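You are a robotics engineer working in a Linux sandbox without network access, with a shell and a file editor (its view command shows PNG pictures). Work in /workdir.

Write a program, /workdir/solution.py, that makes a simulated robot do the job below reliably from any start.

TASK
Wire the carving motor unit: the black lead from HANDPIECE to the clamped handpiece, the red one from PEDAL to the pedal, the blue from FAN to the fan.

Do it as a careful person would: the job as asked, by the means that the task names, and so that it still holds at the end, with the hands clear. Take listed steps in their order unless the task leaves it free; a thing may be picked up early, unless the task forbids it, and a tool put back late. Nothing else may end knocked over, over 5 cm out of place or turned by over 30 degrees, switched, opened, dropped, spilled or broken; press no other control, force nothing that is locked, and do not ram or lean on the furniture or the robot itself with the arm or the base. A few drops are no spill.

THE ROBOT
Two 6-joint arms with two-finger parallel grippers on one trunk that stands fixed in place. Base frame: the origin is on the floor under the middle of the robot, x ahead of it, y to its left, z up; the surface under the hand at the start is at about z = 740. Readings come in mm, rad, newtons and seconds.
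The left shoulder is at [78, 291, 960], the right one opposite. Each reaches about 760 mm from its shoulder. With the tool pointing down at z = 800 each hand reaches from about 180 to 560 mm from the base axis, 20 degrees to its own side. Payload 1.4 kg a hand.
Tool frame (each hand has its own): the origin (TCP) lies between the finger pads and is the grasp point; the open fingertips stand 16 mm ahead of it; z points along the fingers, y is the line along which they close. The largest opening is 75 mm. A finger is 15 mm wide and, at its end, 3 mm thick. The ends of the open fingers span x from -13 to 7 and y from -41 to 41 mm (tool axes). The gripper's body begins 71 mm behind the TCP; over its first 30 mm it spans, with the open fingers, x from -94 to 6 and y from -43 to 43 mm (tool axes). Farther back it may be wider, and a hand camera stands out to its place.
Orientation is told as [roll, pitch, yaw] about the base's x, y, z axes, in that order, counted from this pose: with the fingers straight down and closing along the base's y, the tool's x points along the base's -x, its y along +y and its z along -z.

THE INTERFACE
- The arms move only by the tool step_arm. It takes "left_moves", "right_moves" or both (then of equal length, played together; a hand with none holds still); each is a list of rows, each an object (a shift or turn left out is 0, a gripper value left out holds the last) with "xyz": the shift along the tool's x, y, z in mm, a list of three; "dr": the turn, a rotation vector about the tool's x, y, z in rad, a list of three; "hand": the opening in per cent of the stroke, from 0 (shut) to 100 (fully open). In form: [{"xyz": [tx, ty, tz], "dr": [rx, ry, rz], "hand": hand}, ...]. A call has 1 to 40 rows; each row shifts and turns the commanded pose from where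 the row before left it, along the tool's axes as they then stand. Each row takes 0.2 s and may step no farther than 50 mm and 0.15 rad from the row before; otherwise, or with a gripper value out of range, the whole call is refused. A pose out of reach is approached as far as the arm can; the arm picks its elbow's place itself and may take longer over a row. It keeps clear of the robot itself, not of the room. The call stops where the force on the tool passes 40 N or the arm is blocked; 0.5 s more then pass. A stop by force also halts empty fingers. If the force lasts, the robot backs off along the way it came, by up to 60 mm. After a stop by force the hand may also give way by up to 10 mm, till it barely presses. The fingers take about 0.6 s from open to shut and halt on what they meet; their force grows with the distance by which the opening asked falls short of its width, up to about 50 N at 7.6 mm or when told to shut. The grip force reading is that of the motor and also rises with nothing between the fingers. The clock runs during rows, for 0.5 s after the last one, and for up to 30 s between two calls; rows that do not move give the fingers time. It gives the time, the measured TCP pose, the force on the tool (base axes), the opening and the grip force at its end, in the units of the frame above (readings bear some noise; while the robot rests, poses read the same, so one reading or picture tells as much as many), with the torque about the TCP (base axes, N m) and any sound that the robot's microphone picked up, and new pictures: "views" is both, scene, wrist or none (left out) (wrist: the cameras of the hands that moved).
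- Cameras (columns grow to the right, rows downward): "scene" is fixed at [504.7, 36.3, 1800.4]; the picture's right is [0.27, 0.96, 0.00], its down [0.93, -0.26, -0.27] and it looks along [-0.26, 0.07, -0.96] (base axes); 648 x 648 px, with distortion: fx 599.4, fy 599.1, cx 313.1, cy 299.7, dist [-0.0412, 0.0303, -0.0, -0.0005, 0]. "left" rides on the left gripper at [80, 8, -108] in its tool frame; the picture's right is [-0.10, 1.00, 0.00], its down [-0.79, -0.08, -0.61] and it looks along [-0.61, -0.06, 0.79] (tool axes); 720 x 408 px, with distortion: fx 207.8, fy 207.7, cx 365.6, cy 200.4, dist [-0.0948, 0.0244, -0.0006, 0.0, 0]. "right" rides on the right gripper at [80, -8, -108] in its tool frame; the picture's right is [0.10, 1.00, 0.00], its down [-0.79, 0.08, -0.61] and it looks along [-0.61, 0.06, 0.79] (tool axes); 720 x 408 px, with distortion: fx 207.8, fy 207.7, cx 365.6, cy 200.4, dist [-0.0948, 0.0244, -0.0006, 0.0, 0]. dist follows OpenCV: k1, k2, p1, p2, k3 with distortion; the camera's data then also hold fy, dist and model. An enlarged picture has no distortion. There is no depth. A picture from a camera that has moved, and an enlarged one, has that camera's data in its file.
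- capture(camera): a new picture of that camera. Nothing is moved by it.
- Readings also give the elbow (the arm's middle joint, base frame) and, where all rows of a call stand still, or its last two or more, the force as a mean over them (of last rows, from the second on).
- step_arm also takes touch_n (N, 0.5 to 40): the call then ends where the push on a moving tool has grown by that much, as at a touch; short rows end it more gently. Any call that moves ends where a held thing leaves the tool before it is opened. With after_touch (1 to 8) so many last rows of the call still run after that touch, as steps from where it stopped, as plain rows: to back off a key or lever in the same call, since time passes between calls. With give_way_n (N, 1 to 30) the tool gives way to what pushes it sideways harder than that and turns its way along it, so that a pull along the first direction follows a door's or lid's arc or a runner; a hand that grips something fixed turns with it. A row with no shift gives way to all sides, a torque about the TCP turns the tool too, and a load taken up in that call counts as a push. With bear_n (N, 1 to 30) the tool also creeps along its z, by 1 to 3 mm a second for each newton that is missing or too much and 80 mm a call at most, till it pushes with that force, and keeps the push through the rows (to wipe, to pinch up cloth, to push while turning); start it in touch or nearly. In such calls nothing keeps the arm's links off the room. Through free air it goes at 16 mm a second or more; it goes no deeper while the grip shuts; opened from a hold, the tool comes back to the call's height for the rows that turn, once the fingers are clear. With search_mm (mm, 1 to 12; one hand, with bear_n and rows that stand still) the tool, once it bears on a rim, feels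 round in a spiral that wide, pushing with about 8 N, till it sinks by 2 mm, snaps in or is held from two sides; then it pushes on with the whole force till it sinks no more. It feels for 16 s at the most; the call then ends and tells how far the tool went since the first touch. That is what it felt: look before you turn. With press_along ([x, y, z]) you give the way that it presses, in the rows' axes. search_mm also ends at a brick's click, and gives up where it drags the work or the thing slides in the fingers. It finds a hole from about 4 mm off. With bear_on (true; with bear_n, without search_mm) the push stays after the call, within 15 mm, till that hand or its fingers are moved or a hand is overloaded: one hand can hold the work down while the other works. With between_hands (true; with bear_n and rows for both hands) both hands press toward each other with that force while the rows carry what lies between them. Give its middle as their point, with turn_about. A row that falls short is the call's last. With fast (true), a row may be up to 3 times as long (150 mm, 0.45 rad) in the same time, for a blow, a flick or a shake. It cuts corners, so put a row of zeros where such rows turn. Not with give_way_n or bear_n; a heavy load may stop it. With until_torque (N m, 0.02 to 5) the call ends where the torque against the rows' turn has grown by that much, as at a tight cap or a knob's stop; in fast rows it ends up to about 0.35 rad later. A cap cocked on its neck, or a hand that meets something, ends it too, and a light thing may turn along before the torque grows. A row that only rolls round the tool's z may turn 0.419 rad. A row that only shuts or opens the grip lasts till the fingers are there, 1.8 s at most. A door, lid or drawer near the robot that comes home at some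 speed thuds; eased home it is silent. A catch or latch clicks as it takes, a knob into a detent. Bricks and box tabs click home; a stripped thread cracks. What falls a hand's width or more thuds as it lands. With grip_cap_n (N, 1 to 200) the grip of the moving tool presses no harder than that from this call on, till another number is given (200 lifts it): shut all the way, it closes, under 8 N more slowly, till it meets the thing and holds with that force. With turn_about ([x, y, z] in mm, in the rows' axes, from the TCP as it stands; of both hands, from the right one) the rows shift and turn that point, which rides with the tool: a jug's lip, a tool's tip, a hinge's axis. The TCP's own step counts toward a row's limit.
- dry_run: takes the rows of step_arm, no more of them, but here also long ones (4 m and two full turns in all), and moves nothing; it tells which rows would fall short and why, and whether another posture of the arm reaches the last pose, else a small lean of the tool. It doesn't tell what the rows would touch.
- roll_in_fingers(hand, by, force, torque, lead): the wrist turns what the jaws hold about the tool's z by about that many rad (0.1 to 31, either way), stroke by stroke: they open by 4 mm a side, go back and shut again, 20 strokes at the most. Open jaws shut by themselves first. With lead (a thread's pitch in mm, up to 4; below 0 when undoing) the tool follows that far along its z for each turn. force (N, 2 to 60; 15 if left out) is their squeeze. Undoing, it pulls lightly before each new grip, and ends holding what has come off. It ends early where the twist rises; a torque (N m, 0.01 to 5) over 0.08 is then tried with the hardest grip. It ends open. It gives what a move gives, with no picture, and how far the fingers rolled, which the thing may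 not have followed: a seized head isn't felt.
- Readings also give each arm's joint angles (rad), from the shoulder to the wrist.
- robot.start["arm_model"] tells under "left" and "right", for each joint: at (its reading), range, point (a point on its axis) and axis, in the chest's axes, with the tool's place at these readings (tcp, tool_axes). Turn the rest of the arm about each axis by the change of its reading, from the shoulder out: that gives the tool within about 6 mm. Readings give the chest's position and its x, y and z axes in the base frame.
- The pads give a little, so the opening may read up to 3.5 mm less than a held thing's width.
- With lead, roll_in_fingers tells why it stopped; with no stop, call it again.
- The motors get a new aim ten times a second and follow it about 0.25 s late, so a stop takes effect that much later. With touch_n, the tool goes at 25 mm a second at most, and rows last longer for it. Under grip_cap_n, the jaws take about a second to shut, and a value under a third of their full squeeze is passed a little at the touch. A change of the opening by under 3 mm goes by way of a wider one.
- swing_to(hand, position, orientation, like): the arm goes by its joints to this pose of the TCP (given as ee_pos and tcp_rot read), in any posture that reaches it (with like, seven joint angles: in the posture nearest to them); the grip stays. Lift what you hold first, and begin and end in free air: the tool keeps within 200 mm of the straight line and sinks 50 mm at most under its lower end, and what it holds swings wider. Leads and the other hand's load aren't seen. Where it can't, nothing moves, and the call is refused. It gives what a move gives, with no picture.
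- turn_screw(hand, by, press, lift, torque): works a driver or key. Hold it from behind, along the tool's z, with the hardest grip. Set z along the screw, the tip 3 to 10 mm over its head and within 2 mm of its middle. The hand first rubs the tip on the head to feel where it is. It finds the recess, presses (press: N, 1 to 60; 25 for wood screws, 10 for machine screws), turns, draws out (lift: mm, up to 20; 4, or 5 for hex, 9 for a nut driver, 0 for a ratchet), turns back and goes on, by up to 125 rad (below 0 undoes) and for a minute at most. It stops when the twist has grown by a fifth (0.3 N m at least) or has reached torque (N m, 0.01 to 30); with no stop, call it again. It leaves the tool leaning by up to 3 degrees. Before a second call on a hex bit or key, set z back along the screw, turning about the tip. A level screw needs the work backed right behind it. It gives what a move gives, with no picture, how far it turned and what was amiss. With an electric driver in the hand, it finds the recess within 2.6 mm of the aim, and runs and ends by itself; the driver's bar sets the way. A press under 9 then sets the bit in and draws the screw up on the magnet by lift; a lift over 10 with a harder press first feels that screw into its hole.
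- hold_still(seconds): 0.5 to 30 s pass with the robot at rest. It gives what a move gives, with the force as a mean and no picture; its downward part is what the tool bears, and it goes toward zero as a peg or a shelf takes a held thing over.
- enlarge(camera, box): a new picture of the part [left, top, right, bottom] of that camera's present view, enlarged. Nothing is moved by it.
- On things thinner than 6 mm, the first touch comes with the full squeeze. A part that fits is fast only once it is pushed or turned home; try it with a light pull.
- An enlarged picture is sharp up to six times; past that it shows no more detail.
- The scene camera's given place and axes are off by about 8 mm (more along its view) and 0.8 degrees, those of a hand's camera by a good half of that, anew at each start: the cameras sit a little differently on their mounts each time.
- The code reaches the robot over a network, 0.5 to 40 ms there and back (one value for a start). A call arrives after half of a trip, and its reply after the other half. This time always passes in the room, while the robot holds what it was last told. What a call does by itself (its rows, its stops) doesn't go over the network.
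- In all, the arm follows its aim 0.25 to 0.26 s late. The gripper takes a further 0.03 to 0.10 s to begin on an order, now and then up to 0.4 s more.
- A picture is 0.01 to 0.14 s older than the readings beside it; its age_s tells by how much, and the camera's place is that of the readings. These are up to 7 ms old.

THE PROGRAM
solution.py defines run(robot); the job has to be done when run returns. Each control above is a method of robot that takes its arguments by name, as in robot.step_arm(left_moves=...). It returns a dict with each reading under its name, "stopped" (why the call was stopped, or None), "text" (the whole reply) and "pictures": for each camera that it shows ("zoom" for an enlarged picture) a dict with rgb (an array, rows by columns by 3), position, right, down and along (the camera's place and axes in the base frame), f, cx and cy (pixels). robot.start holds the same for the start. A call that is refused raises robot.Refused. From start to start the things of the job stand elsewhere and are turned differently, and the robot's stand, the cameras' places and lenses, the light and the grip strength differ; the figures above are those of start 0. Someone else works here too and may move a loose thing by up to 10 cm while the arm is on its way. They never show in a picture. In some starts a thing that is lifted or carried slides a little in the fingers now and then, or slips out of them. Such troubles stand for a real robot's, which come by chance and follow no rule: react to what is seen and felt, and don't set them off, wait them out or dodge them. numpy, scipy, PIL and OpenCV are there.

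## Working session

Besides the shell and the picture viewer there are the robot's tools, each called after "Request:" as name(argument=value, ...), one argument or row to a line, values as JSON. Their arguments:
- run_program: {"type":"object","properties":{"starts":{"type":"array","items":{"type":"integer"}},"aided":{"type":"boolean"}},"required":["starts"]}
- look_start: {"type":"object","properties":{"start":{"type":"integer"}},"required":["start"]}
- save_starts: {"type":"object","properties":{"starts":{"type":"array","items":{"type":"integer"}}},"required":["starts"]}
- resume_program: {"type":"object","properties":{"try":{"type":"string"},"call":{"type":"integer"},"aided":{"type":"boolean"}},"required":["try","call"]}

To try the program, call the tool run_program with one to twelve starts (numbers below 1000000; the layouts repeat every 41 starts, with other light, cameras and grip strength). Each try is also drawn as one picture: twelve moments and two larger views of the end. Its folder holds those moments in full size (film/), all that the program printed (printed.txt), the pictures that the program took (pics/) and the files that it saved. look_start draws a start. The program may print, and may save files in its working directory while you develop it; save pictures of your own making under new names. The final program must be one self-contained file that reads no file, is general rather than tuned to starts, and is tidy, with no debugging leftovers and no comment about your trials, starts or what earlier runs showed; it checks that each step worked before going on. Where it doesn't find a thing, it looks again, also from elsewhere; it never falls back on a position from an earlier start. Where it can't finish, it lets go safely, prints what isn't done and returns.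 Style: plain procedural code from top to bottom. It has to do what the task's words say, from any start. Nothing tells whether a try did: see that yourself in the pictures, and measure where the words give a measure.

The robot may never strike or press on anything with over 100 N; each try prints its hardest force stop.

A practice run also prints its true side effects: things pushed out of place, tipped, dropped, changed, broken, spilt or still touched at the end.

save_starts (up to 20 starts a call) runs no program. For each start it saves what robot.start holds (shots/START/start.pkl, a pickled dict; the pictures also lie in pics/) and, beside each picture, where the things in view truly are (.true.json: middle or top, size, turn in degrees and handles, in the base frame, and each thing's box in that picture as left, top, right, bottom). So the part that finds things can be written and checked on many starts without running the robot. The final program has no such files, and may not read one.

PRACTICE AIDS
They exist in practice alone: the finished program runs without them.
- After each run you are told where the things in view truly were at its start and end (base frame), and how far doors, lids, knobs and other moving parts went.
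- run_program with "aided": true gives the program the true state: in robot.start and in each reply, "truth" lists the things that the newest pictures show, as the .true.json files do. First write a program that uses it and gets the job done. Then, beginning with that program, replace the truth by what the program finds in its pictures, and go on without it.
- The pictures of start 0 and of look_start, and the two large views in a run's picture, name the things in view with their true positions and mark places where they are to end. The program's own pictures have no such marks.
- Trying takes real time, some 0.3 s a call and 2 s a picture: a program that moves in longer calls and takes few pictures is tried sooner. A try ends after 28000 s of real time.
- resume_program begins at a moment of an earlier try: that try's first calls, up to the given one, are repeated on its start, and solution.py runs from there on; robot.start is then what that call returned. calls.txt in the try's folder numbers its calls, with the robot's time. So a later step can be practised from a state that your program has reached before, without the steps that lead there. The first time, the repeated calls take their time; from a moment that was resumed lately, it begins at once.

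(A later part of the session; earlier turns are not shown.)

Request:
run_program(
  starts=[1024,1025,1026,1027,1028,1029,1030,1031,1032,1033,1034,1035],
  aided=false,
)

```text
start 1024: the program ran to its end; ended at 662 s after 322 calls; force stops 0; side effects: none; picture: runs/050_start1024/film.png
truly, at the start (base frame, mm): red lead middle [386.0, -175.0, 744.0]; red plug middle [372.0, 53.0, 747.0], turned -103.0 degrees; red plug middle [388.0, -405.0, 747.0], turned 10.0 degrees; blue lead middle [398.0, -59.0, 743.0]; blue plug middle [389.0, 169.0, 747.0], turned -66.0 degrees; blue plug middle [408.0, -286.0, 747.0], turned -72.0 degrees; black lead middle [343.0, -114.0, 743.0]; black plug middle [347.0, 115.0, 747.0], turned 92.0 degrees; black plug middle [339.0, -344.0, 747.0], turned 36.0 degrees; gold ball burr middle [375.0, 445.0, 770.0], turned -90.0 degrees; blue taper burr middle [375.0, 485.0, 771.0], turned -90.0 degrees; ribbed lock ring middle [220.0, 450.0, 755.0], turned -90.0 degrees; burr block middle [375.0, 485.0, 750.0], turned -90.0 degrees; collet spindle middle [375.0, 525.0, 789.0], turned -90.0 degrees; dust fan middle [579.0, 220.0, 837.0], turned -90.0 degrees; nose tip middle [250.0, 525.0, 745.0], turned -90.0 degrees
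truly, at the end (base frame, mm): red lead middle [385.0, -253.0, 764.0]; red plug middle [493.0, -118.0, 780.0], turned -170.0 degrees; red plug middle [484.0, -390.0, 763.0], turned 123.0 degrees; blue lead middle [426.0, 146.0, 759.0]; blue plug middle [508.0, 185.0, 771.0], turned -91.0 degrees; blue plug middle [492.0, 39.0, 779.0], turned -3.0 degrees; black lead middle [365.0, -140.0, 762.0]; black plug middle [494.0, -39.0, 780.0], turned -91.0 degrees; black plug middle [461.0, -249.0, 785.0], turned -85.0 degrees; ribbed lock ring middle [220.0, 450.0, 755.0], turned -90.0 degrees; gold ball burr middle [375.0, 445.0, 770.0], turned -90.0 degrees; blue taper burr middle [375.0, 485.0, 771.0], turned -90.0 degrees; nose tip middle [250.0, 525.0, 745.0], turned -90.0 degrees; collet spindle middle [375.0, 525.0, 789.0], turned -90.0 degrees; burr block middle [375.0, 485.0, 750.0], turned -90.0 degrees; drive coupling middle [150.0, 530.0, 750.0], turned -90.0 degrees

start 1025: the program ran to its end; ended at 592 s after 314 calls; force stops 0; side effects: none; picture: runs/050_start1025/film.png
truly, at the start (base frame, mm): red lead middle [308.0, -14.0, 743.0]; red plug middle [330.0, 215.0, 747.0], turned -1.0 degrees; red plug middle [287.0, -243.0, 747.0], turned 16.0 degrees; blue lead middle [368.0, 225.0, 743.0]; blue plug middle [312.0, 448.0, 747.0], turned 104.0 degrees; blue plug middle [425.0, 2.0, 748.0], turned -75.0 degrees; black lead middle [406.0, -18.0, 743.0]; black plug middle [420.0, 211.0, 747.0], turned 97.0 degrees; black plug middle [395.0, -248.0, 747.0], turned 79.0 degrees; gold ball burr middle [325.0, 595.0, 770.0], turned -90.0 degrees; blue taper burr middle [325.0, 635.0, 771.0], turned -90.0 degrees; ribbed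 lock ring middle [170.0, 600.0, 755.0], turned -90.0 degrees; burr block middle [325.0, 635.0, 750.0], turned -90.0 degrees; collet spindle middle [325.0, 675.0, 789.0], turned -90.0 degrees; clamped handpiece middle [504.0, -100.0, 772.0], turned -90.0 degrees; speed pedal middle [516.0, -240.0, 765.0], turned -90.0 degrees
truly, at the end (base frame, mm): red lead middle [335.0, -108.0, 757.0]; red plug middle [443.0, 32.0, 779.0], turned -90.0 degrees; red plug middle [434.0, -240.0, 762.0], turned -160.0 degrees; blue lead middle [332.0, 271.0, 763.0]; blue plug middle [459.0, 335.0, 772.0], turned -36.0 degrees; blue plug middle [443.0, 188.0, 778.0], turned -1.0 degrees; black lead middle [315.0, 4.0, 760.0]; black plug middle [443.0, 110.0, 780.0], turned -90.0 degrees; black plug middle [411.0, -100.0, 784.0], turned 164.0 degrees; gold ball burr middle [325.0, 595.0, 770.0], turned -90.0 degrees; dust fan middle [529.0, 370.0, 837.0], turned -90.0 degrees; blue taper burr middle [325.0, 635.0, 771.0], turned -90.0 degrees; ribbed lock ring middle [170.0, 600.0, 755.0], turned -90.0 degrees; pierced panel middle [360.0, -650.0, 794.0], turned 0.0 degrees; burr block middle [325.0, 635.0, 750.0], turned -90.0 degrees; lantern post middle [243.0, -700.0, 810.0], turned 0.0 degrees

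start 1026: the program ran to its end; ended at 624 s after 320 calls; force stops 0; side effects: none; picture: runs/050_start1026/film.png
truly, at the start (base frame, mm): red lead middle [409.0, -129.0, 743.0]; red plug middle [429.0, 100.0, 747.0], turned -1.0 degrees; red plug middle [389.0, -358.0, 747.0], turned 16.0 degrees; blue lead middle [359.0, -16.0, 744.0]; blue plug middle [348.0, 211.0, 747.0], turned -39.0 degrees; blue plug middle [361.0, -246.0, 747.0], turned -105.0 degrees; black lead middle [355.0, 42.0, 743.0]; black plug middle [414.0, 264.0, 747.0], turned -90.0 degrees; black plug middle [296.0, -180.0, 747.0], turned -77.0 degrees; clamped handpiece middle [505.0, -250.0, 772.0], turned -90.0 degrees; carving motor unit middle [522.0, -40.0, 800.0], turned -90.0 degrees; speed pedal middle [517.0, -390.0, 765.0], turned -90.0 degrees; dust fan middle [529.0, 220.0, 837.0], turned -90.0 degrees; gold ball burr middle [325.0, 445.0, 770.0], turned -90.0 degrees
truly, at the end (base frame, mm): red lead middle [336.0, -258.0, 758.0]; red plug middle [444.0, -118.0, 780.0], turned -90.0 degrees; red plug middle [435.0, -390.0, 763.0], turned -157.0 degrees; blue lead middle [333.0, 120.0, 763.0]; blue plug middle [459.0, 185.0, 772.0], turned 22.0 degrees; blue plug middle [444.0, 38.0, 779.0], turned 25.0 degrees; black lead middle [315.0, -141.0, 758.0]; black plug middle [443.0, -40.0, 780.0], turned -51.0 degrees; black plug middle [410.0, -250.0, 784.0], turned -180.0 degrees; gold ball burr middle [325.0, 445.0, 770.0], turned -90.0 degrees; blue taper burr middle [325.0, 485.0, 771.0], turned -90.0 degrees; collet spindle middle [325.0, 525.0, 789.0], turned -90.0 degrees; burr block middle [325.0, 485.0, 750.0], turned -90.0 degrees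; speed pedal middle [518.0, -390.0, 765.0], turned -90.0 degrees; dust fan middle [529.0, 220.0, 837.0], turned -90.0 degrees; carving tool leaflet middle [518.0, 630.0, 873.0], turned -90.0 degrees

start 1027: the program ran to its end; ended at 622 s after 321 calls; force stops 0; side effects: none; picture: runs/050_start1027/film.png
truly, at the start (base frame, mm): red lead middle [356.0, 53.0, 743.0]; red plug middle [392.0, 277.0, 747.0], turned -79.0 degrees; red plug middle [332.0, -170.0, 747.0], turned -110.0 degrees; blue lead middle [429.0, 185.0, 743.0]; blue plug middle [437.0, 415.0, 747.0], turned 101.0 degrees; blue plug middle [422.0, -44.0, 747.0], turned 116.0 degrees; black lead middle [350.0, 136.0, 744.0]; black plug middle [381.0, 359.0, 747.0], turned -100.0 degrees; black plug middle [377.0, -81.0, 747.0], turned -62.0 degrees; carving motor unit middle [571.0, 160.0, 800.0], turned -90.0 degrees; clamped handpiece middle [555.0, -50.0, 772.0], turned -90.0 degrees; speed pedal middle [567.0, -190.0, 765.0], turned -90.0 degrees; dust fan middle [579.0, 420.0, 837.0], turned -90.0 degrees
truly, at the end (base frame, mm): red lead middle [385.0, -58.0, 758.0]; red plug middle [493.0, 82.0, 779.0], turned -90.0 degrees; red plug middle [485.0, -190.0, 763.0], turned -164.0 degrees; blue lead middle [383.0, 321.0, 763.0]; blue plug middle [509.0, 384.0, 771.0], turned -34.0 degrees; blue plug middle [493.0, 238.0, 780.0], turned 8.0 degrees; black lead middle [365.0, 57.0, 761.0]; black plug middle [494.0, 160.0, 780.0], turned -90.0 degrees; black plug middle [461.0, -50.0, 785.0], turned 132.0 degrees; lantern post middle [247.0, -650.0, 810.0], turned 0.0 degrees; lantern post middle [293.0, -650.0, 810.0], turned 0.0 degrees; pierced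 panel middle [410.0, -600.0, 794.0], turned 0.0 degrees; pierced panel middle [410.0, -630.0, 794.0], turned 0.0 degrees; gold ball burr middle [375.0, 645.0, 770.0], turned -90.0 degrees; pierced panel middle [410.0, -660.0, 794.0], turned 0.0 degrees; dust fan middle [579.0, 420.0, 837.0], turned -89.0 degrees

start 1028: the program ran to its end; ended at 620 s after 326 calls; force stops 0; side effects: none; picture: runs/050_start1028/film.png
truly, at the start (base frame, mm): red lead middle [411.0, -97.0, 743.0]; red plug middle [394.0, 132.0, 747.0], turned 89.0 degrees; red plug middle [432.0, -326.0, 747.0], turned 76.0 degrees; blue lead middle [363.0, 171.0, 743.0]; blue plug middle [360.0, 401.0, 747.0], turned 104.0 degrees; blue plug middle [367.0, -59.0, 747.0], turned 119.0 degrees; black lead middle [426.0, -20.0, 743.0]; black plug middle [395.0, 208.0, 747.0], turned 91.0 degrees; black plug middle [454.0, -248.0, 747.0], turned 88.0 degrees; lantern post middle [247.0, -700.0, 810.0], turned 0.0 degrees; lantern post middle [293.0, -700.0, 810.0], turned 0.0 degrees; pierced panel middle [410.0, -650.0, 794.0], turned 0.0 degrees; carving motor unit middle [571.0, 110.0, 800.0], turned -90.0 degrees; pierced panel middle [410.0, -680.0, 794.0], turned 0.0 degrees; pierced panel middle [410.0, -710.0, 794.0], turned 0.0 degrees; lantern post middle [293.0, -790.0, 810.0], turned 0.0 degrees
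truly, at the end (base frame, mm): red lead middle [386.0, -105.0, 758.0]; red plug middle [493.0, 32.0, 781.0], turned 147.0 degrees; red plug middle [484.0, -240.0, 762.0], turned -165.0 degrees; blue lead middle [383.0, 271.0, 763.0]; blue plug middle [509.0, 335.0, 772.0], turned -76.0 degrees; blue plug middle [493.0, 188.0, 779.0], turned 0.0 degrees; black lead middle [366.0, 10.0, 757.0]; black plug middle [493.0, 110.0, 779.0], turned -31.0 degrees; black plug middle [460.0, -101.0, 785.0], turned 152.0 degrees; gold ball burr middle [375.0, 595.0, 770.0], turned -90.0 degrees; blue taper burr middle [375.0, 635.0, 771.0], turned -90.0 degrees; lantern post middle [247.0, -700.0, 810.0], turned 0.0 degrees; lantern post middle [293.0, -700.0, 810.0], turned 0.0 degrees; pierced panel middle [410.0, -650.0, 794.0], turned 0.0 degrees; burr block middle [375.0, 635.0, 750.0], turned -90.0 degrees; collet spindle middle [375.0, 675.0, 789.0], turned -90.0 degrees

start 1029: the program ran to its end; ended at 624 s after 324 calls; force stops 0; side effects: none; picture: runs/050_start1029/film.png
truly, at the start (base frame, mm): red lead middle [384.0, -159.0, 743.0]; red plug middle [386.0, 71.0, 747.0], turned 4.0 degrees; red plug middle [382.0, -388.0, 747.0], turned 21.0 degrees; blue lead middle [463.0, 63.0, 743.0]; blue plug middle [455.0, 292.0, 747.0], turned 105.0 degrees; blue plug middle [471.0, -167.0, 747.0], turned 120.0 degrees; black lead middle [343.0, 42.0, 743.0]; black plug middle [334.0, 272.0, 747.0], turned 95.0 degrees; black plug middle [351.0, -188.0, 747.0], turned 39.0 degrees; clamped handpiece middle [554.0, -250.0, 772.0], turned -90.0 degrees; carving motor unit middle [571.0, -40.0, 800.0], turned -90.0 degrees; speed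 pedal middle [566.0, -390.0, 765.0], turned -90.0 degrees; dust fan middle [579.0, 220.0, 837.0], turned -90.0 degrees
truly, at the end (base frame, mm): red lead middle [385.0, -258.0, 756.0]; red plug middle [493.0, -118.0, 779.0], turned -90.0 degrees; red plug middle [484.0, -390.0, 762.0], turned 173.0 degrees; blue lead middle [383.0, 120.0, 763.0]; blue plug middle [509.0, 185.0, 771.0], turned 20.0 degrees; blue plug middle [493.0, 38.0, 779.0], turned -14.0 degrees; black lead middle [365.0, -138.0, 762.0]; black plug middle [493.0, -40.0, 780.0], turned -36.0 degrees; black plug middle [460.0, -250.0, 784.0], turned -90.0 degrees; gold ball burr middle [375.0, 445.0, 770.0], turned -90.0 degrees; ribbed lock ring middle [220.0, 450.0, 755.0], turned -90.0 degrees; blue taper burr middle [375.0, 485.0, 771.0], turned -90.0 degrees; collet spindle middle [375.0, 525.0, 789.0], turned -90.0 degrees; burr block middle [375.0, 485.0, 750.0], turned -90.0 degrees; drive coupling middle [150.0, 530.0, 750.0], turned -90.0 degrees; speed pedal middle [567.0, -390.0, 765.0], turned -90.0 degrees

start 1030: the program ran to its end; ended at 577 s after 299 calls; force stops 0; side effects: none; picture: runs/050_start1030/film.png
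truly, at the start (base frame, mm): red lead middle [378.0, -210.0, 743.0]; red plug middle [297.0, -6.0, 751.0], turned 168.0 degrees; red plug middle [398.0, -437.0, 747.0], turned 16.0 degrees; blue lead middle [340.0, 104.0, 743.0]; blue plug middle [310.0, 332.0, 747.0], turned 152.0 degrees; blue plug middle [360.0, -126.0, 748.0], turned -89.0 degrees; black lead middle [287.0, -55.0, 743.0]; black plug middle [279.0, 175.0, 747.0], turned -160.0 degrees; black plug middle [296.0, -284.0, 747.0], turned 75.0 degrees; clamped handpiece middle [505.0, -200.0, 772.0], turned -90.0 degrees; speed pedal middle [517.0, -340.0, 765.0], turned -90.0 degrees; carving motor unit middle [521.0, 10.0, 800.0], turned -90.0 degrees; dust fan middle [529.0, 270.0, 837.0], turned -90.0 degrees
truly, at the end (base frame, mm): red lead middle [335.0, -207.0, 758.0]; red plug middle [444.0, -68.0, 780.0], turned -90.0 degrees; red plug middle [435.0, -340.0, 763.0], turned -168.0 degrees; blue lead middle [332.0, 169.0, 762.0]; blue plug middle [459.0, 235.0, 771.0], turned -4.0 degrees; blue plug middle [443.0, 88.0, 780.0], turned 3.0 degrees; black lead middle [315.0, -93.0, 761.0]; black plug middle [444.0, 10.0, 780.0], turned -90.0 degrees; black plug middle [411.0, -200.0, 785.0], turned 166.0 degrees; gold ball burr middle [325.0, 495.0, 770.0], turned -90.0 degrees; blue taper burr middle [325.0, 535.0, 771.0], turned -90.0 degrees; collet spindle middle [325.0, 575.0, 789.0], turned -90.0 degrees; burr block middle [325.0, 535.0, 750.0], turned -90.0 degrees; ribbed lock ring middle [170.0, 500.0, 755.0], turned -90.0 degrees; nose tip middle [200.0, 575.0, 745.0], turned -90.0 degrees; dust fan middle [529.0, 270.0, 837.0], turned -90.0 degrees

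start 1031: the program ran to its end; ended at 724 s after 352 calls; force stops 0; side effects: none; picture: runs/050_start1031/film.png
truly, at the start (base frame, mm): red lead middle [390.0, -148.0, 743.0]; red plug middle [363.0, 81.0, 747.0], turned 113.0 degrees; red plug middle [417.0, -376.0, 747.0], turned 129.0 degrees; blue lead middle [345.0, 69.0, 743.0]; blue plug middle [290.0, 292.0, 747.0], turned 70.0 degrees; blue plug middle [413.0, -150.0, 748.0], turned -69.0 degrees; black lead middle [291.0, -137.0, 743.0]; black plug middle [298.0, 92.0, 747.0], turned 91.0 degrees; black plug middle [283.0, -367.0, 747.0], turned 35.0 degrees; carving motor unit middle [521.0, -40.0, 800.0], turned -90.0 degrees; dust fan middle [529.0, 220.0, 837.0], turned -90.0 degrees; clamped handpiece middle [504.0, -250.0, 772.0], turned -90.0 degrees; speed pedal middle [516.0, -390.0, 765.0], turned -90.0 degrees
truly, at the end (base frame, mm): red lead middle [337.0, -254.0, 759.0]; red plug middle [443.0, -117.0, 780.0], turned 106.0 degrees; red plug middle [435.0, -390.0, 763.0], turned -158.0 degrees; blue lead middle [333.0, 117.0, 768.0]; blue plug middle [444.0, 38.0, 779.0], turned -91.0 degrees; blue plug middle [459.0, 185.0, 771.0], turned 90.0 degrees; black lead middle [314.0, -146.0, 761.0]; black plug middle [443.0, -40.0, 780.0], turned -89.0 degrees; black plug middle [410.0, -250.0, 785.0], turned -51.0 degrees; gold ball burr middle [325.0, 445.0, 770.0], turned -90.0 degrees; blue taper burr middle [325.0, 485.0, 771.0], turned -90.0 degrees; collet spindle middle [325.0, 525.0, 789.0], turned -90.0 degrees; ribbed lock ring middle [170.0, 450.0, 755.0], turned -90.0 degrees; burr block middle [325.0, 485.0, 750.0], turned -90.0 degrees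; nose tip middle [200.0, 525.0, 745.0], turned -90.0 degrees; drive coupling middle [100.0, 530.0, 750.0], turned -90.0 degrees

start 1032: the program ran to its end; ended at 564 s after 295 calls; force stops 0; side effects: none; picture: runs/050_start1032/film.png
truly, at the start (base frame, mm): red lead middle [412.0, -106.0, 743.0]; red plug middle [417.0, 123.0, 747.0], turned 58.0 degrees; red plug middle [401.0, -336.0, 747.0], turned 82.0 degrees; blue lead middle [361.0, 164.0, 743.0]; blue plug middle [313.0, 388.0, 747.0], turned -69.0 degrees; blue plug middle [408.0, -61.0, 747.0], turned 109.0 degrees; black lead middle [328.0, 65.0, 743.0]; black plug middle [347.0, 294.0, 747.0], turned -86.0 degrees; black plug middle [310.0, -164.0, 747.0], turned 85.0 degrees; clamped handpiece middle [505.0, -150.0, 772.0], turned -90.0 degrees; carving motor unit middle [521.0, 60.0, 800.0], turned -90.0 degrees; speed pedal middle [517.0, -290.0, 765.0], turned -90.0 degrees; dust fan middle [529.0, 320.0, 837.0], turned -90.0 degrees
truly, at the end (base frame, mm): red lead middle [335.0, -157.0, 758.0]; red plug middle [444.0, -18.0, 780.0], turned -90.0 degrees; red plug middle [434.0, -290.0, 762.0], turned 180.0 degrees; blue lead middle [333.0, 220.0, 764.0]; blue plug middle [459.0, 285.0, 772.0], turned -15.0 degrees; blue plug middle [444.0, 138.0, 780.0], turned 55.0 degrees; black lead middle [315.0, -42.0, 761.0]; black plug middle [443.0, 61.0, 780.0], turned -91.0 degrees; black plug middle [410.0, -149.0, 785.0], turned 63.0 degrees; gold ball burr middle [325.0, 545.0, 770.0], turned -90.0 degrees; blue taper burr middle [325.0, 585.0, 771.0], turned -90.0 degrees; burr block middle [325.0, 585.0, 750.0], turned -90.0 degrees; collet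 spindle middle [325.0, 625.0, 789.0], turned -90.0 degrees; dust fan middle [529.0, 320.0, 837.0], turned -90.0 degrees; nose tip middle [200.0, 625.0, 745.0], turned -90.0 degrees; pierced panel middle [360.0, -700.0, 794.0], turned 0.0 degrees

start 1033: the program ran to its end; ended at 614 s after 322 calls; force stops 0; side effects: none; picture: runs/050_start1033/film.png
truly, at the start (base frame, mm): red lead middle [387.0, -61.0, 745.0]; red plug middle [411.0, 157.0, 749.0], turned 2.0 degrees; red plug middle [356.0, -282.0, 747.0], turned -168.0 degrees; blue lead middle [393.0, 71.0, 743.0]; blue plug middle [428.0, 294.0, 747.0], turned -102.0 degrees; blue plug middle [384.0, -151.0, 747.0], turned 116.0 degrees; black lead middle [413.0, -44.0, 743.0]; black plug middle [378.0, 181.0, 748.0], turned -77.0 degrees; black plug middle [421.0, -272.0, 747.0], turned 58.0 degrees; gold ball burr middle [325.0, 495.0, 770.0], turned -90.0 degrees; blue taper burr middle [325.0, 535.0, 771.0], turned -90.0 degrees; collet spindle middle [325.0, 575.0, 789.0], turned -90.0 degrees; burr block middle [325.0, 535.0, 750.0], turned -90.0 degrees; ribbed lock ring middle [170.0, 500.0, 755.0], turned -90.0 degrees; clamped handpiece middle [504.0, -200.0, 772.0], turned -90.0 degrees; nose tip middle [200.0, 575.0, 745.0], turned -90.0 degrees
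truly, at the end (base frame, mm): red lead middle [335.0, -204.0, 757.0]; red plug middle [444.0, -68.0, 780.0], turned -8.0 degrees; red plug middle [433.0, -340.0, 763.0], turned -176.0 degrees; blue lead middle [333.0, 170.0, 763.0]; blue plug middle [458.0, 235.0, 772.0], turned -24.0 degrees; blue plug middle [443.0, 88.0, 779.0], turned -3.0 degrees; black lead middle [315.0, -96.0, 760.0]; black plug middle [443.0, 10.0, 779.0], turned -90.0 degrees; black plug middle [410.0, -201.0, 785.0], turned -178.0 degrees; gold ball burr middle [325.0, 495.0, 770.0], turned -90.0 degrees; blue taper burr middle [325.0, 535.0, 771.0], turned -90.0 degrees; ribbed lock ring middle [170.0, 500.0, 755.0], turned -90.0 degrees; collet spindle middle [325.0, 575.0, 789.0], turned -90.0 degrees; burr block middle [325.0, 535.0, 750.0], turned -90.0 degrees; nose tip middle [200.0, 575.0, 745.0], turned -90.0 degrees; dust fan middle [529.0, 270.0, 837.0], turned -90.0 degrees

start 1034: the program ran to its end; ended at 582 s after 304 calls; force stops 0; side effects: none; picture: runs/050_start1034/film.png
truly, at the start (base frame, mm): red lead middle [428.0, -69.0, 743.0]; red plug middle [393.0, 158.0, 747.0], turned 13.0 degrees; red plug middle [463.0, -296.0, 747.0], turned 30.0 degrees; blue lead middle [467.0, 249.0, 743.0]; blue plug middle [481.0, 478.0, 747.0], turned 100.0 degrees; blue plug middle [454.0, 19.0, 747.0], turned 115.0 degrees; black lead middle [355.0, -19.0, 743.0]; black plug middle [344.0, 210.0, 747.0], turned 95.0 degrees; black plug middle [365.0, -249.0, 747.0], turned 39.0 degrees; gold ball burr middle [375.0, 595.0, 770.0], turned -90.0 degrees; ribbed lock ring middle [220.0, 600.0, 755.0], turned -90.0 degrees; blue taper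 burr middle [375.0, 635.0, 771.0], turned -90.0 degrees; burr block middle [375.0, 635.0, 750.0], turned -90.0 degrees; collet spindle middle [375.0, 675.0, 789.0], turned -90.0 degrees; nose tip middle [250.0, 675.0, 745.0], turned -90.0 degrees; drive coupling middle [150.0, 680.0, 750.0], turned -90.0 degrees
truly, at the end (base frame, mm): red lead middle [386.0, -104.0, 757.0]; red plug middle [494.0, 32.0, 780.0], turned 101.0 degrees; red plug middle [484.0, -240.0, 762.0], turned -170.0 degrees; blue lead middle [382.0, 269.0, 761.0]; blue plug middle [508.0, 335.0, 771.0], turned -7.0 degrees; blue plug middle [493.0, 188.0, 778.0], turned -12.0 degrees; black lead middle [366.0, 17.0, 765.0]; black plug middle [494.0, 110.0, 780.0], turned -40.0 degrees; black plug middle [460.0, -101.0, 784.0], turned -56.0 degrees; gold ball burr middle [375.0, 595.0, 770.0], turned -90.0 degrees; blue taper burr middle [375.0, 635.0, 771.0], turned -90.0 degrees; lantern post middle [247.0, -700.0, 810.0], turned 0.0 degrees; lantern post middle [293.0, -700.0, 810.0], turned 0.0 degrees; pierced panel middle [410.0, -650.0, 794.0], turned 0.0 degrees; burr block middle [375.0, 635.0, 750.0], turned -90.0 degrees; collet spindle middle [375.0, 675.0, 789.0], turned -90.0 degrees

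start 1035: the program ran to its end; ended at 582 s after 300 calls; force stops 0; side effects: none; picture: runs/050_start1035/film.png
truly, at the start (base frame, mm): red lead middle [459.0, -196.0, 743.0]; red plug middle [435.0, 31.0, 747.0], turned 45.0 degrees; red plug middle [477.0, -424.0, 747.0], turned -98.0 degrees; blue lead middle [495.0, 26.0, 743.0]; blue plug middle [493.0, 256.0, 747.0], turned 93.0 degrees; blue plug middle [497.0, -204.0, 747.0], turned -172.0 degrees; black lead middle [429.0, -48.0, 744.0]; black plug middle [391.0, 178.0, 747.0], turned -47.0 degrees; black plug middle [507.0, -262.0, 748.0], turned -62.0 degrees; ribbed lock ring middle [270.0, 450.0, 755.0], turned -90.0 degrees; gold ball burr middle [425.0, 445.0, 770.0], turned -90.0 degrees; blue taper burr middle [425.0, 485.0, 771.0], turned -90.0 degrees; collet spindle middle [425.0, 525.0, 789.0], turned -90.0 degrees; nose tip middle [300.0, 525.0, 745.0], turned -90.0 degrees; burr block middle [425.0, 485.0, 750.0], turned -90.0 degrees; drive coupling middle [200.0, 530.0, 750.0], turned -90.0 degrees
truly, at the end (base frame, mm): red lead middle [436.0, -255.0, 757.0]; red plug middle [544.0, -118.0, 780.0], turned -8.0 degrees; red plug middle [535.0, -390.0, 763.0], turned -154.0 degrees; blue lead middle [432.0, 118.0, 762.0]; blue plug middle [558.0, 185.0, 771.0], turned -19.0 degrees; blue plug middle [544.0, 38.0, 780.0], turned 35.0 degrees; black lead middle [416.0, -134.0, 764.0]; black plug middle [544.0, -40.0, 780.0], turned -43.0 degrees; black plug middle [510.0, -250.0, 784.0], turned -5.0 degrees; ribbed lock ring middle [270.0, 450.0, 755.0], turned -90.0 degrees; gold ball burr middle [425.0, 445.0, 770.0], turned -90.0 degrees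; nose tip middle [300.0, 525.0, 745.0], turned -90.0 degrees; blue taper burr middle [425.0, 485.0, 771.0], turned -90.0 degrees; drive coupling middle [200.0, 530.0, 750.0], turned -90.0 degrees; collet spindle middle [425.0, 525.0, 789.0], turned -90.0 degrees; burr block middle [425.0, 485.0, 750.0], turned -90.0 degrees
```

```bash
cd /workdir && cat src/b_calib.py src/c_sockets.py
```

```text
# ---------------------------------------------------------------- calibration

def note_edges(hand):
    """Record the straight edges in view; most run along an axis of the bench frame."""
    picture = shoot(hand)
    grey = (255 * (cv2.cvtColor(picture["rgb"], cv2.COLOR_RGB2GRAY) / 255) ** 0.7).astype(np.uint8)
    segments = cv2.createLineSegmentDetector().detect(grey)[0]
    if segments is None:
        return
    starts, ends = segments[:, 0, :2], segments[:, 0, 2:]
    lengths = np.linalg.norm(ends - starts, axis=1)
    middles = (starts + ends) / 2 - [picture["cx"], picture["cy"]]
    on_gripper = (middles[:, 1] > -35) & (np.abs(middles[:, 0]) < 150)
    keep = ~on_gripper & (lengths > 14)
    if keep.any():
        normals = unit(np.cross(to_rays(picture, starts[keep]), to_rays(picture, ends[keep])))
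        state["edges"][hand].append((picture["angles"], normals, np.hypot(0.006, 0.35 / lengths[keep])))


def note_fingertips(hand):
    """Record where the camera sees its own open fingertips, dark against the wall."""
    half = finger_gap(hand) / 2 + 1.3
    tcp, axes = tool_pose(hand)
    picture = shoot(hand, tcp + corners([TIP_X, 0, TIP_Z], [0, half + 20, 25]) @ axes.T)
    camera = mount(hand)
    for side in (1, -1):
        tip = np.array([TIP_X, side * half, TIP_Z])
        points = grid(tip, camera[1][:, 1], np.arange(-15, 15, 0.2), Y, np.arange(-15, 15, 0.2))
        grey = cv2.GaussianBlur(sample(picture, points, camera)[0].mean(2), (0, 0), 1)
        labels, _ = ndimage.label(grey < (np.percentile(grey[-5:], 5) + np.median(grey)) / 2)
        finger = (labels == labels[-1, grey[-1].argmin()]) & (labels > 0)
        rows, columns = np.nonzero(finger)
        if len(rows) and rows.min() > 0 and finger[rows.min():rows.min() + 6].sum(1).max() < 30:
            seen = points[rows.min(), int(round(columns[rows < rows.min() + 6].mean()))]
            state["tips"][hand].append((tip, unit(seen - camera[0]) @ camera[1]))


def misfit(hand, errors, sockets, edges):
    """How badly the arm's errors and the socket places explain what this hand saw and touched."""
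    parts = [errors / ERROR_SPREAD]
    angles, index, normals, directions, weights = edges
    _, axes = camera_poses(hand, angles, errors)
    parts.append(np.einsum("ni,nij,nj->n", directions, axes[index], normals) * weights)
    place, camera = mount(hand, errors)
    parts += [(unit(tip - place) - camera @ ray) / 0.002 for tip, ray in state["tips"][hand]]
    if state["sightings"][hand]:
        names, angles, rays = zip(*state["sightings"][hand])
        places, axes = camera_poses(hand, np.array(angles), errors)
        away = np.array([sockets[name] for name in names]) - places
        reach = np.linalg.norm(away, axis=1, keepdims=True)
        parts.append(((away - reach * np.einsum("nij,nj->ni", axes, rays)) / (0.3 + 0.003 * reach)).ravel())
    for angles, gap in state["touches"][hand]:
        tcp, axes, _, _ = chain(hand, angles, errors)
        parts.append(tcp[:, 2] - tip_depth(axes, gap) - BENCH)
    return np.concatenate(parts)


def matched_edges(hand, slack):
    """Give each recorded edge the bench axis it best runs along, and a weight."""
    angles, normals, spreads = zip(*state["edges"][hand])
    index = np.repeat(np.arange(len(angles)), [len(part) for part in normals])
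    normals, spread = np.vstack(normals), np.hypot(np.concatenate(spreads), slack)
    off = np.abs(np.einsum("nij,nj->ni", camera_poses(hand, np.array(angles))[1][index], normals))
    weights = 0.5 / spread / (1 + (off.min(1) / spread / 1.5) ** 2)
    return np.array(angles), index, normals, np.eye(3)[off.argmin(1)], weights


def calibrate(slacks=(0,)):
    """Fit both arms' errors and the socket places to all that was recorded."""
    names = list(state["sockets"])
    heights = [BENCH + SOCKET_HEIGHT[name] for name in names]

    def unpack(values):
        return dict(zip(SIDE, values[:36].reshape(2, 18) * ERROR_SPREAD)), dict(zip(names, values[36:].reshape(-1, 3)))

    def residuals(values, edges):
        errors, sockets = unpack(values)
        return np.concatenate([misfit(hand, errors[hand], sockets, edges[hand]) for hand in SIDE]
                              + [(values[38::3] - heights) / 1.0])

    for slack in slacks:
        values = np.concatenate([state["errors"][hand] / ERROR_SPREAD for hand in SIDE] + [*state["sockets"].values()])
        edges = {hand: matched_edges(hand, slack) for hand in SIDE}
        fit = least_squares(residuals, values, args=(edges,), loss="soft_l1", f_scale=2, max_nfev=40, ftol=1e-4)
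        state["errors"], state["sockets"] = unpack(fit.x)


def look_round(hand):
    """Let the hand see its fingertips and the room's edges from several postures."""
    side = SIDE[hand]
    travel(hand, np.array([330, side * 130, BENCH + 240]), attitude(55), gap=STROKE)
    note_fingertips(hand)
    travel(hand, np.array([300, side * 80, BENCH + 170]), attitude(35, -side * 80), gap=OPEN)
    note_edges(hand)
    travel(hand, np.array([300, side * 380, BENCH + 190]), attitude(22, side * 65))
    note_edges(hand)
    park(hand)
    note_edges(hand)


def touch_bench(hand):
    """Feel the bench's height with the fingertips at a spot that is free of leads."""
    low, high = state["bench"]
    xs, ys = np.arange(low[0] + 30, high[0], 15), np.arange(low[1] + 40, high[1] - 40, 20)
    spots = grid(BENCH * Z, X, xs, Y, ys).reshape(-1, 3)
    axes = attitude(25)
    places = spots - axes @ [TIP_X, 0, TIP_Z]
    merit = np.minimum(room_from_leads(spots), 35) - np.abs(spots[:, 1] - SIDE[hand] * 120) / 30
    merit[~usable(hand, places, np.tile(axes, (len(spots), 1, 1)), 15)] = -np.inf
    if np.isfinite(merit.max()):
        place = places[merit.argmax()]
        park(OTHER[hand])
        travel(hand, place + 20 * Z, axes, gap=OPEN)
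        if touch_down(hand, place + 4 * Z, axes):
            state["touches"][hand].append((state["angles"][hand], finger_gap(hand)))
    calibrate()


# ---------------------------------------------------------------- sockets

def ring_mean(image, inner, outer):
    """Mean over a ring (radii in pixels) round each pixel."""
    span = np.arange(-int(outer), int(outer) + 1)
    radius = np.hypot(span[:, None], span)
    ring = ((radius >= inner) & (radius <= outer)).astype(np.float32)
    return cv2.filter2D(image, -1, ring / ring.sum())


def judge_hole(picture, place):
    """How plainly a dark hole with a bright collar lies there in a smooth face, and of what kind the face is."""
    angles = np.radians(np.arange(0, 360, 15))
    radii = np.array([1.7, 2.3, 3.6, 3.9, 5.3, 6.2, 7.3, 8.2, 11.9, 12.7])[:, None, None]
    colours, shown = sample(picture, place + radii * (np.outer(np.cos(angles), Y) + np.outer(np.sin(angles), Z)))
    inside, collar, near, far, beyond = np.log(colours.mean(2) + 5).reshape(5, 2, -1).mean(1)
    contrast, roughness = collar - inside, np.abs(far - near) + np.abs(far - np.roll(far, 1))
    score = shown.all() * (contrast.mean() - 1.5 * contrast.std()) / (roughness.mean() + 0.03)
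    _, green, blue = colours[4:8].mean((0, 1)) / (np.median(picture["rgb"][::8, ::8], axis=(0, 1)) + 1)
    return score, place, "fan" if blue < 0.8 * green else "ring" if np.median(far - beyond) > 0.2 else "handpiece"


def find_holes(picture, middle, half_width, half_height, cell):
    """The sockets' holes on the upright plane through middle, best first: (score, place, kind)."""
    points = grid(middle, Z, np.arange(-half_height - 4, half_height + 4, cell),
                  Y, np.arange(-half_width - 4, half_width + 4, cell))
    light = np.log(sample(picture, points)[0].mean(2) + 5)
    collar, squares = (ring_mean(image, 3.2 / cell, 4 / cell) for image in (light, light ** 2))
    rim = collar - ring_mean(light, 2 / cell, 3 / cell)
    edge, half = int(4 / cell), int(2 / cell)
    peaks = (rim > 0.1) & (rim ** 2 > 0.5 * (squares - collar ** 2)) & (rim == ndimage.maximum_filter(rim, 2 * edge))
    holes = []
    for row, column in np.argwhere(peaks[edge:-edge, edge:-edge]) + edge:
        near = np.s_[row - half:row + half + 1, column - half:column + half + 1]
        holes.append(judge_hole(picture, points[near][rim[near] >= np.percentile(rim[near], 93)].mean(0)))
    return sorted((hole for hole in holes if hole[0] > 2.5), key=lambda hole: -hole[0])


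def sweep_for_sockets(picture):
    """The sockets in a picture, each placed where its ray comes down to a socket's height."""
    eye, _ = viewpoint(picture)
    found = []
    for x in np.arange(eye[0] + 140, eye[0] + 480, 28):
        for _, seen, kind in find_holes(picture, np.array([x, eye[1], BENCH + 35]), 300, 26, 0.7):
            place = eye + (seen - eye) * (BENCH + SOCKET_HEIGHT.get(kind, 35) - eye[2]) / (seen[2] - eye[2])
            found += [hole for hole in find_holes(picture, place, 3, 3, 0.35)[:1] if hole[2] == kind]
    found.sort(key=lambda hole: -hole[0])
    return [(*hole, picture) for index, hole in enumerate(found)
            if all(abs(hole[1][1] - better[1][1]) > 25 for better in found[:index])]


def label_ink(picture, socket):
    """How much lettering stands over a socket of the unit; it grows with the length of the word."""
    grey = sample(picture, grid(socket, Z, np.arange(17, 35, 0.5), Y, np.arange(-32, 32, 0.5)))[0].mean(2)
    return (cv2.morphologyEx(grey, cv2.MORPH_TOPHAT, np.ones((9, 9))) > 0.35 * np.median(grey)).any(0).mean()


def name_sockets(holes):
    """Group the holes of several pictures into the six sockets, by name; None unless all are there."""
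    groups = []
    for hole in sorted(holes, key=lambda hole: -hole[0]):
        near = [group for group in groups if (np.abs(group[0][1] - hole[1])[:2] < [60, 32]).all()]
        if not near:
            groups.append([hole])
        elif hole[2] == near[0][0][2]:
            near[0].append(hole)
    groups.sort(key=lambda group: -sum(hole[0] ** 2 for hole in group))
    kinds = {kind: [group for group in groups if group[0][2] == kind] for kind in ("ring", "fan", "handpiece")}
    if len(kinds["ring"]) < 4 or not kinds["fan"] or not kinds["handpiece"]:
        return None
    middle = np.median([group[0][1][1] for group in kinds["ring"][:4]])
    *panel, pedal = sorted(kinds["ring"][:4], key=lambda group: abs(group[0][1][1] - middle))
    panel.sort(key=lambda group: np.median([label_ink(picture, place) for _, place, _, picture in group]))
    words = sorted((pair[0] for pair in LEADS.values()), key=len)
    return dict(zip(words, panel), pedal=pedal, fan=kinds["fan"][0], handpiece=kinds["handpiece"][0])


def note_sighting(name, picture, place):
    eye, axes = viewpoint(picture)
    state["sightings"][picture["hand"]].append((name, picture["angles"], unit(place - eye) @ axes))


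def sight_socket(hand, name, tip, axes):
    """Look at a socket past the held plug, from both sides; where this hand finds it, or None."""
    sightings = state["sightings"][hand]
    first = len(sightings)
    for number, offset in enumerate(SIGHTING_PLACES):
        if number == 2 and len(sightings) > first or not holds_plug(hand):
            break
        carry(hand, state["sockets"][name] + offset - axes @ tip, axes, pace=25)
        picture = shoot(hand, corners(state["sockets"][name], [0, 35, 35]))
        for _, place, _ in find_holes(picture, state["sockets"][name], 14, 14, 0.3)[:1]:
            note_sighting(name, picture, place)
    if len(sightings) == first:
        return None
    calibrate()
    _, angles, rays = zip(*sightings[first:])
    eyes, cameras = camera_poses(hand, np.array(angles))
    rays = np.einsum("nij,nj->ni", cameras, rays)
    return np.mean(eyes + rays * (state["sockets"][name][0] - eyes[:, :1]) / rays[:, :1], axis=0)


def survey_sockets(shift):
    """Look along the row of devices with each hand and place the six sockets; False if one isn't found."""
    pictures = []
    for hand, side in SIDE.items():
        for y in (30, 190, 350):
            travel(hand, np.array([312, side * y, BENCH + 170]) + shift, attitude(42), gap=OPEN)
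            note_edges(hand)
            pictures.append(shoot(hand, corners([480, side * y, BENCH + 40], [110, 170, 30])))
        park(hand)
    state.update(sockets={}, sightings={hand: [] for hand in SIDE})
    calibrate((0.08, 0.05, 0.03, 0.015, 0.005, 0))
    named = name_sockets([hole for picture in pictures for hole in sweep_for_sockets(picture)])
    if named is None:
        return False
    for name, holes in named.items():
        state["sockets"][name] = holes[0][1]
        for _, place, _, picture in holes:
            note_sighting(name, picture, place)
    calibrate((0, 0))
    return True
```

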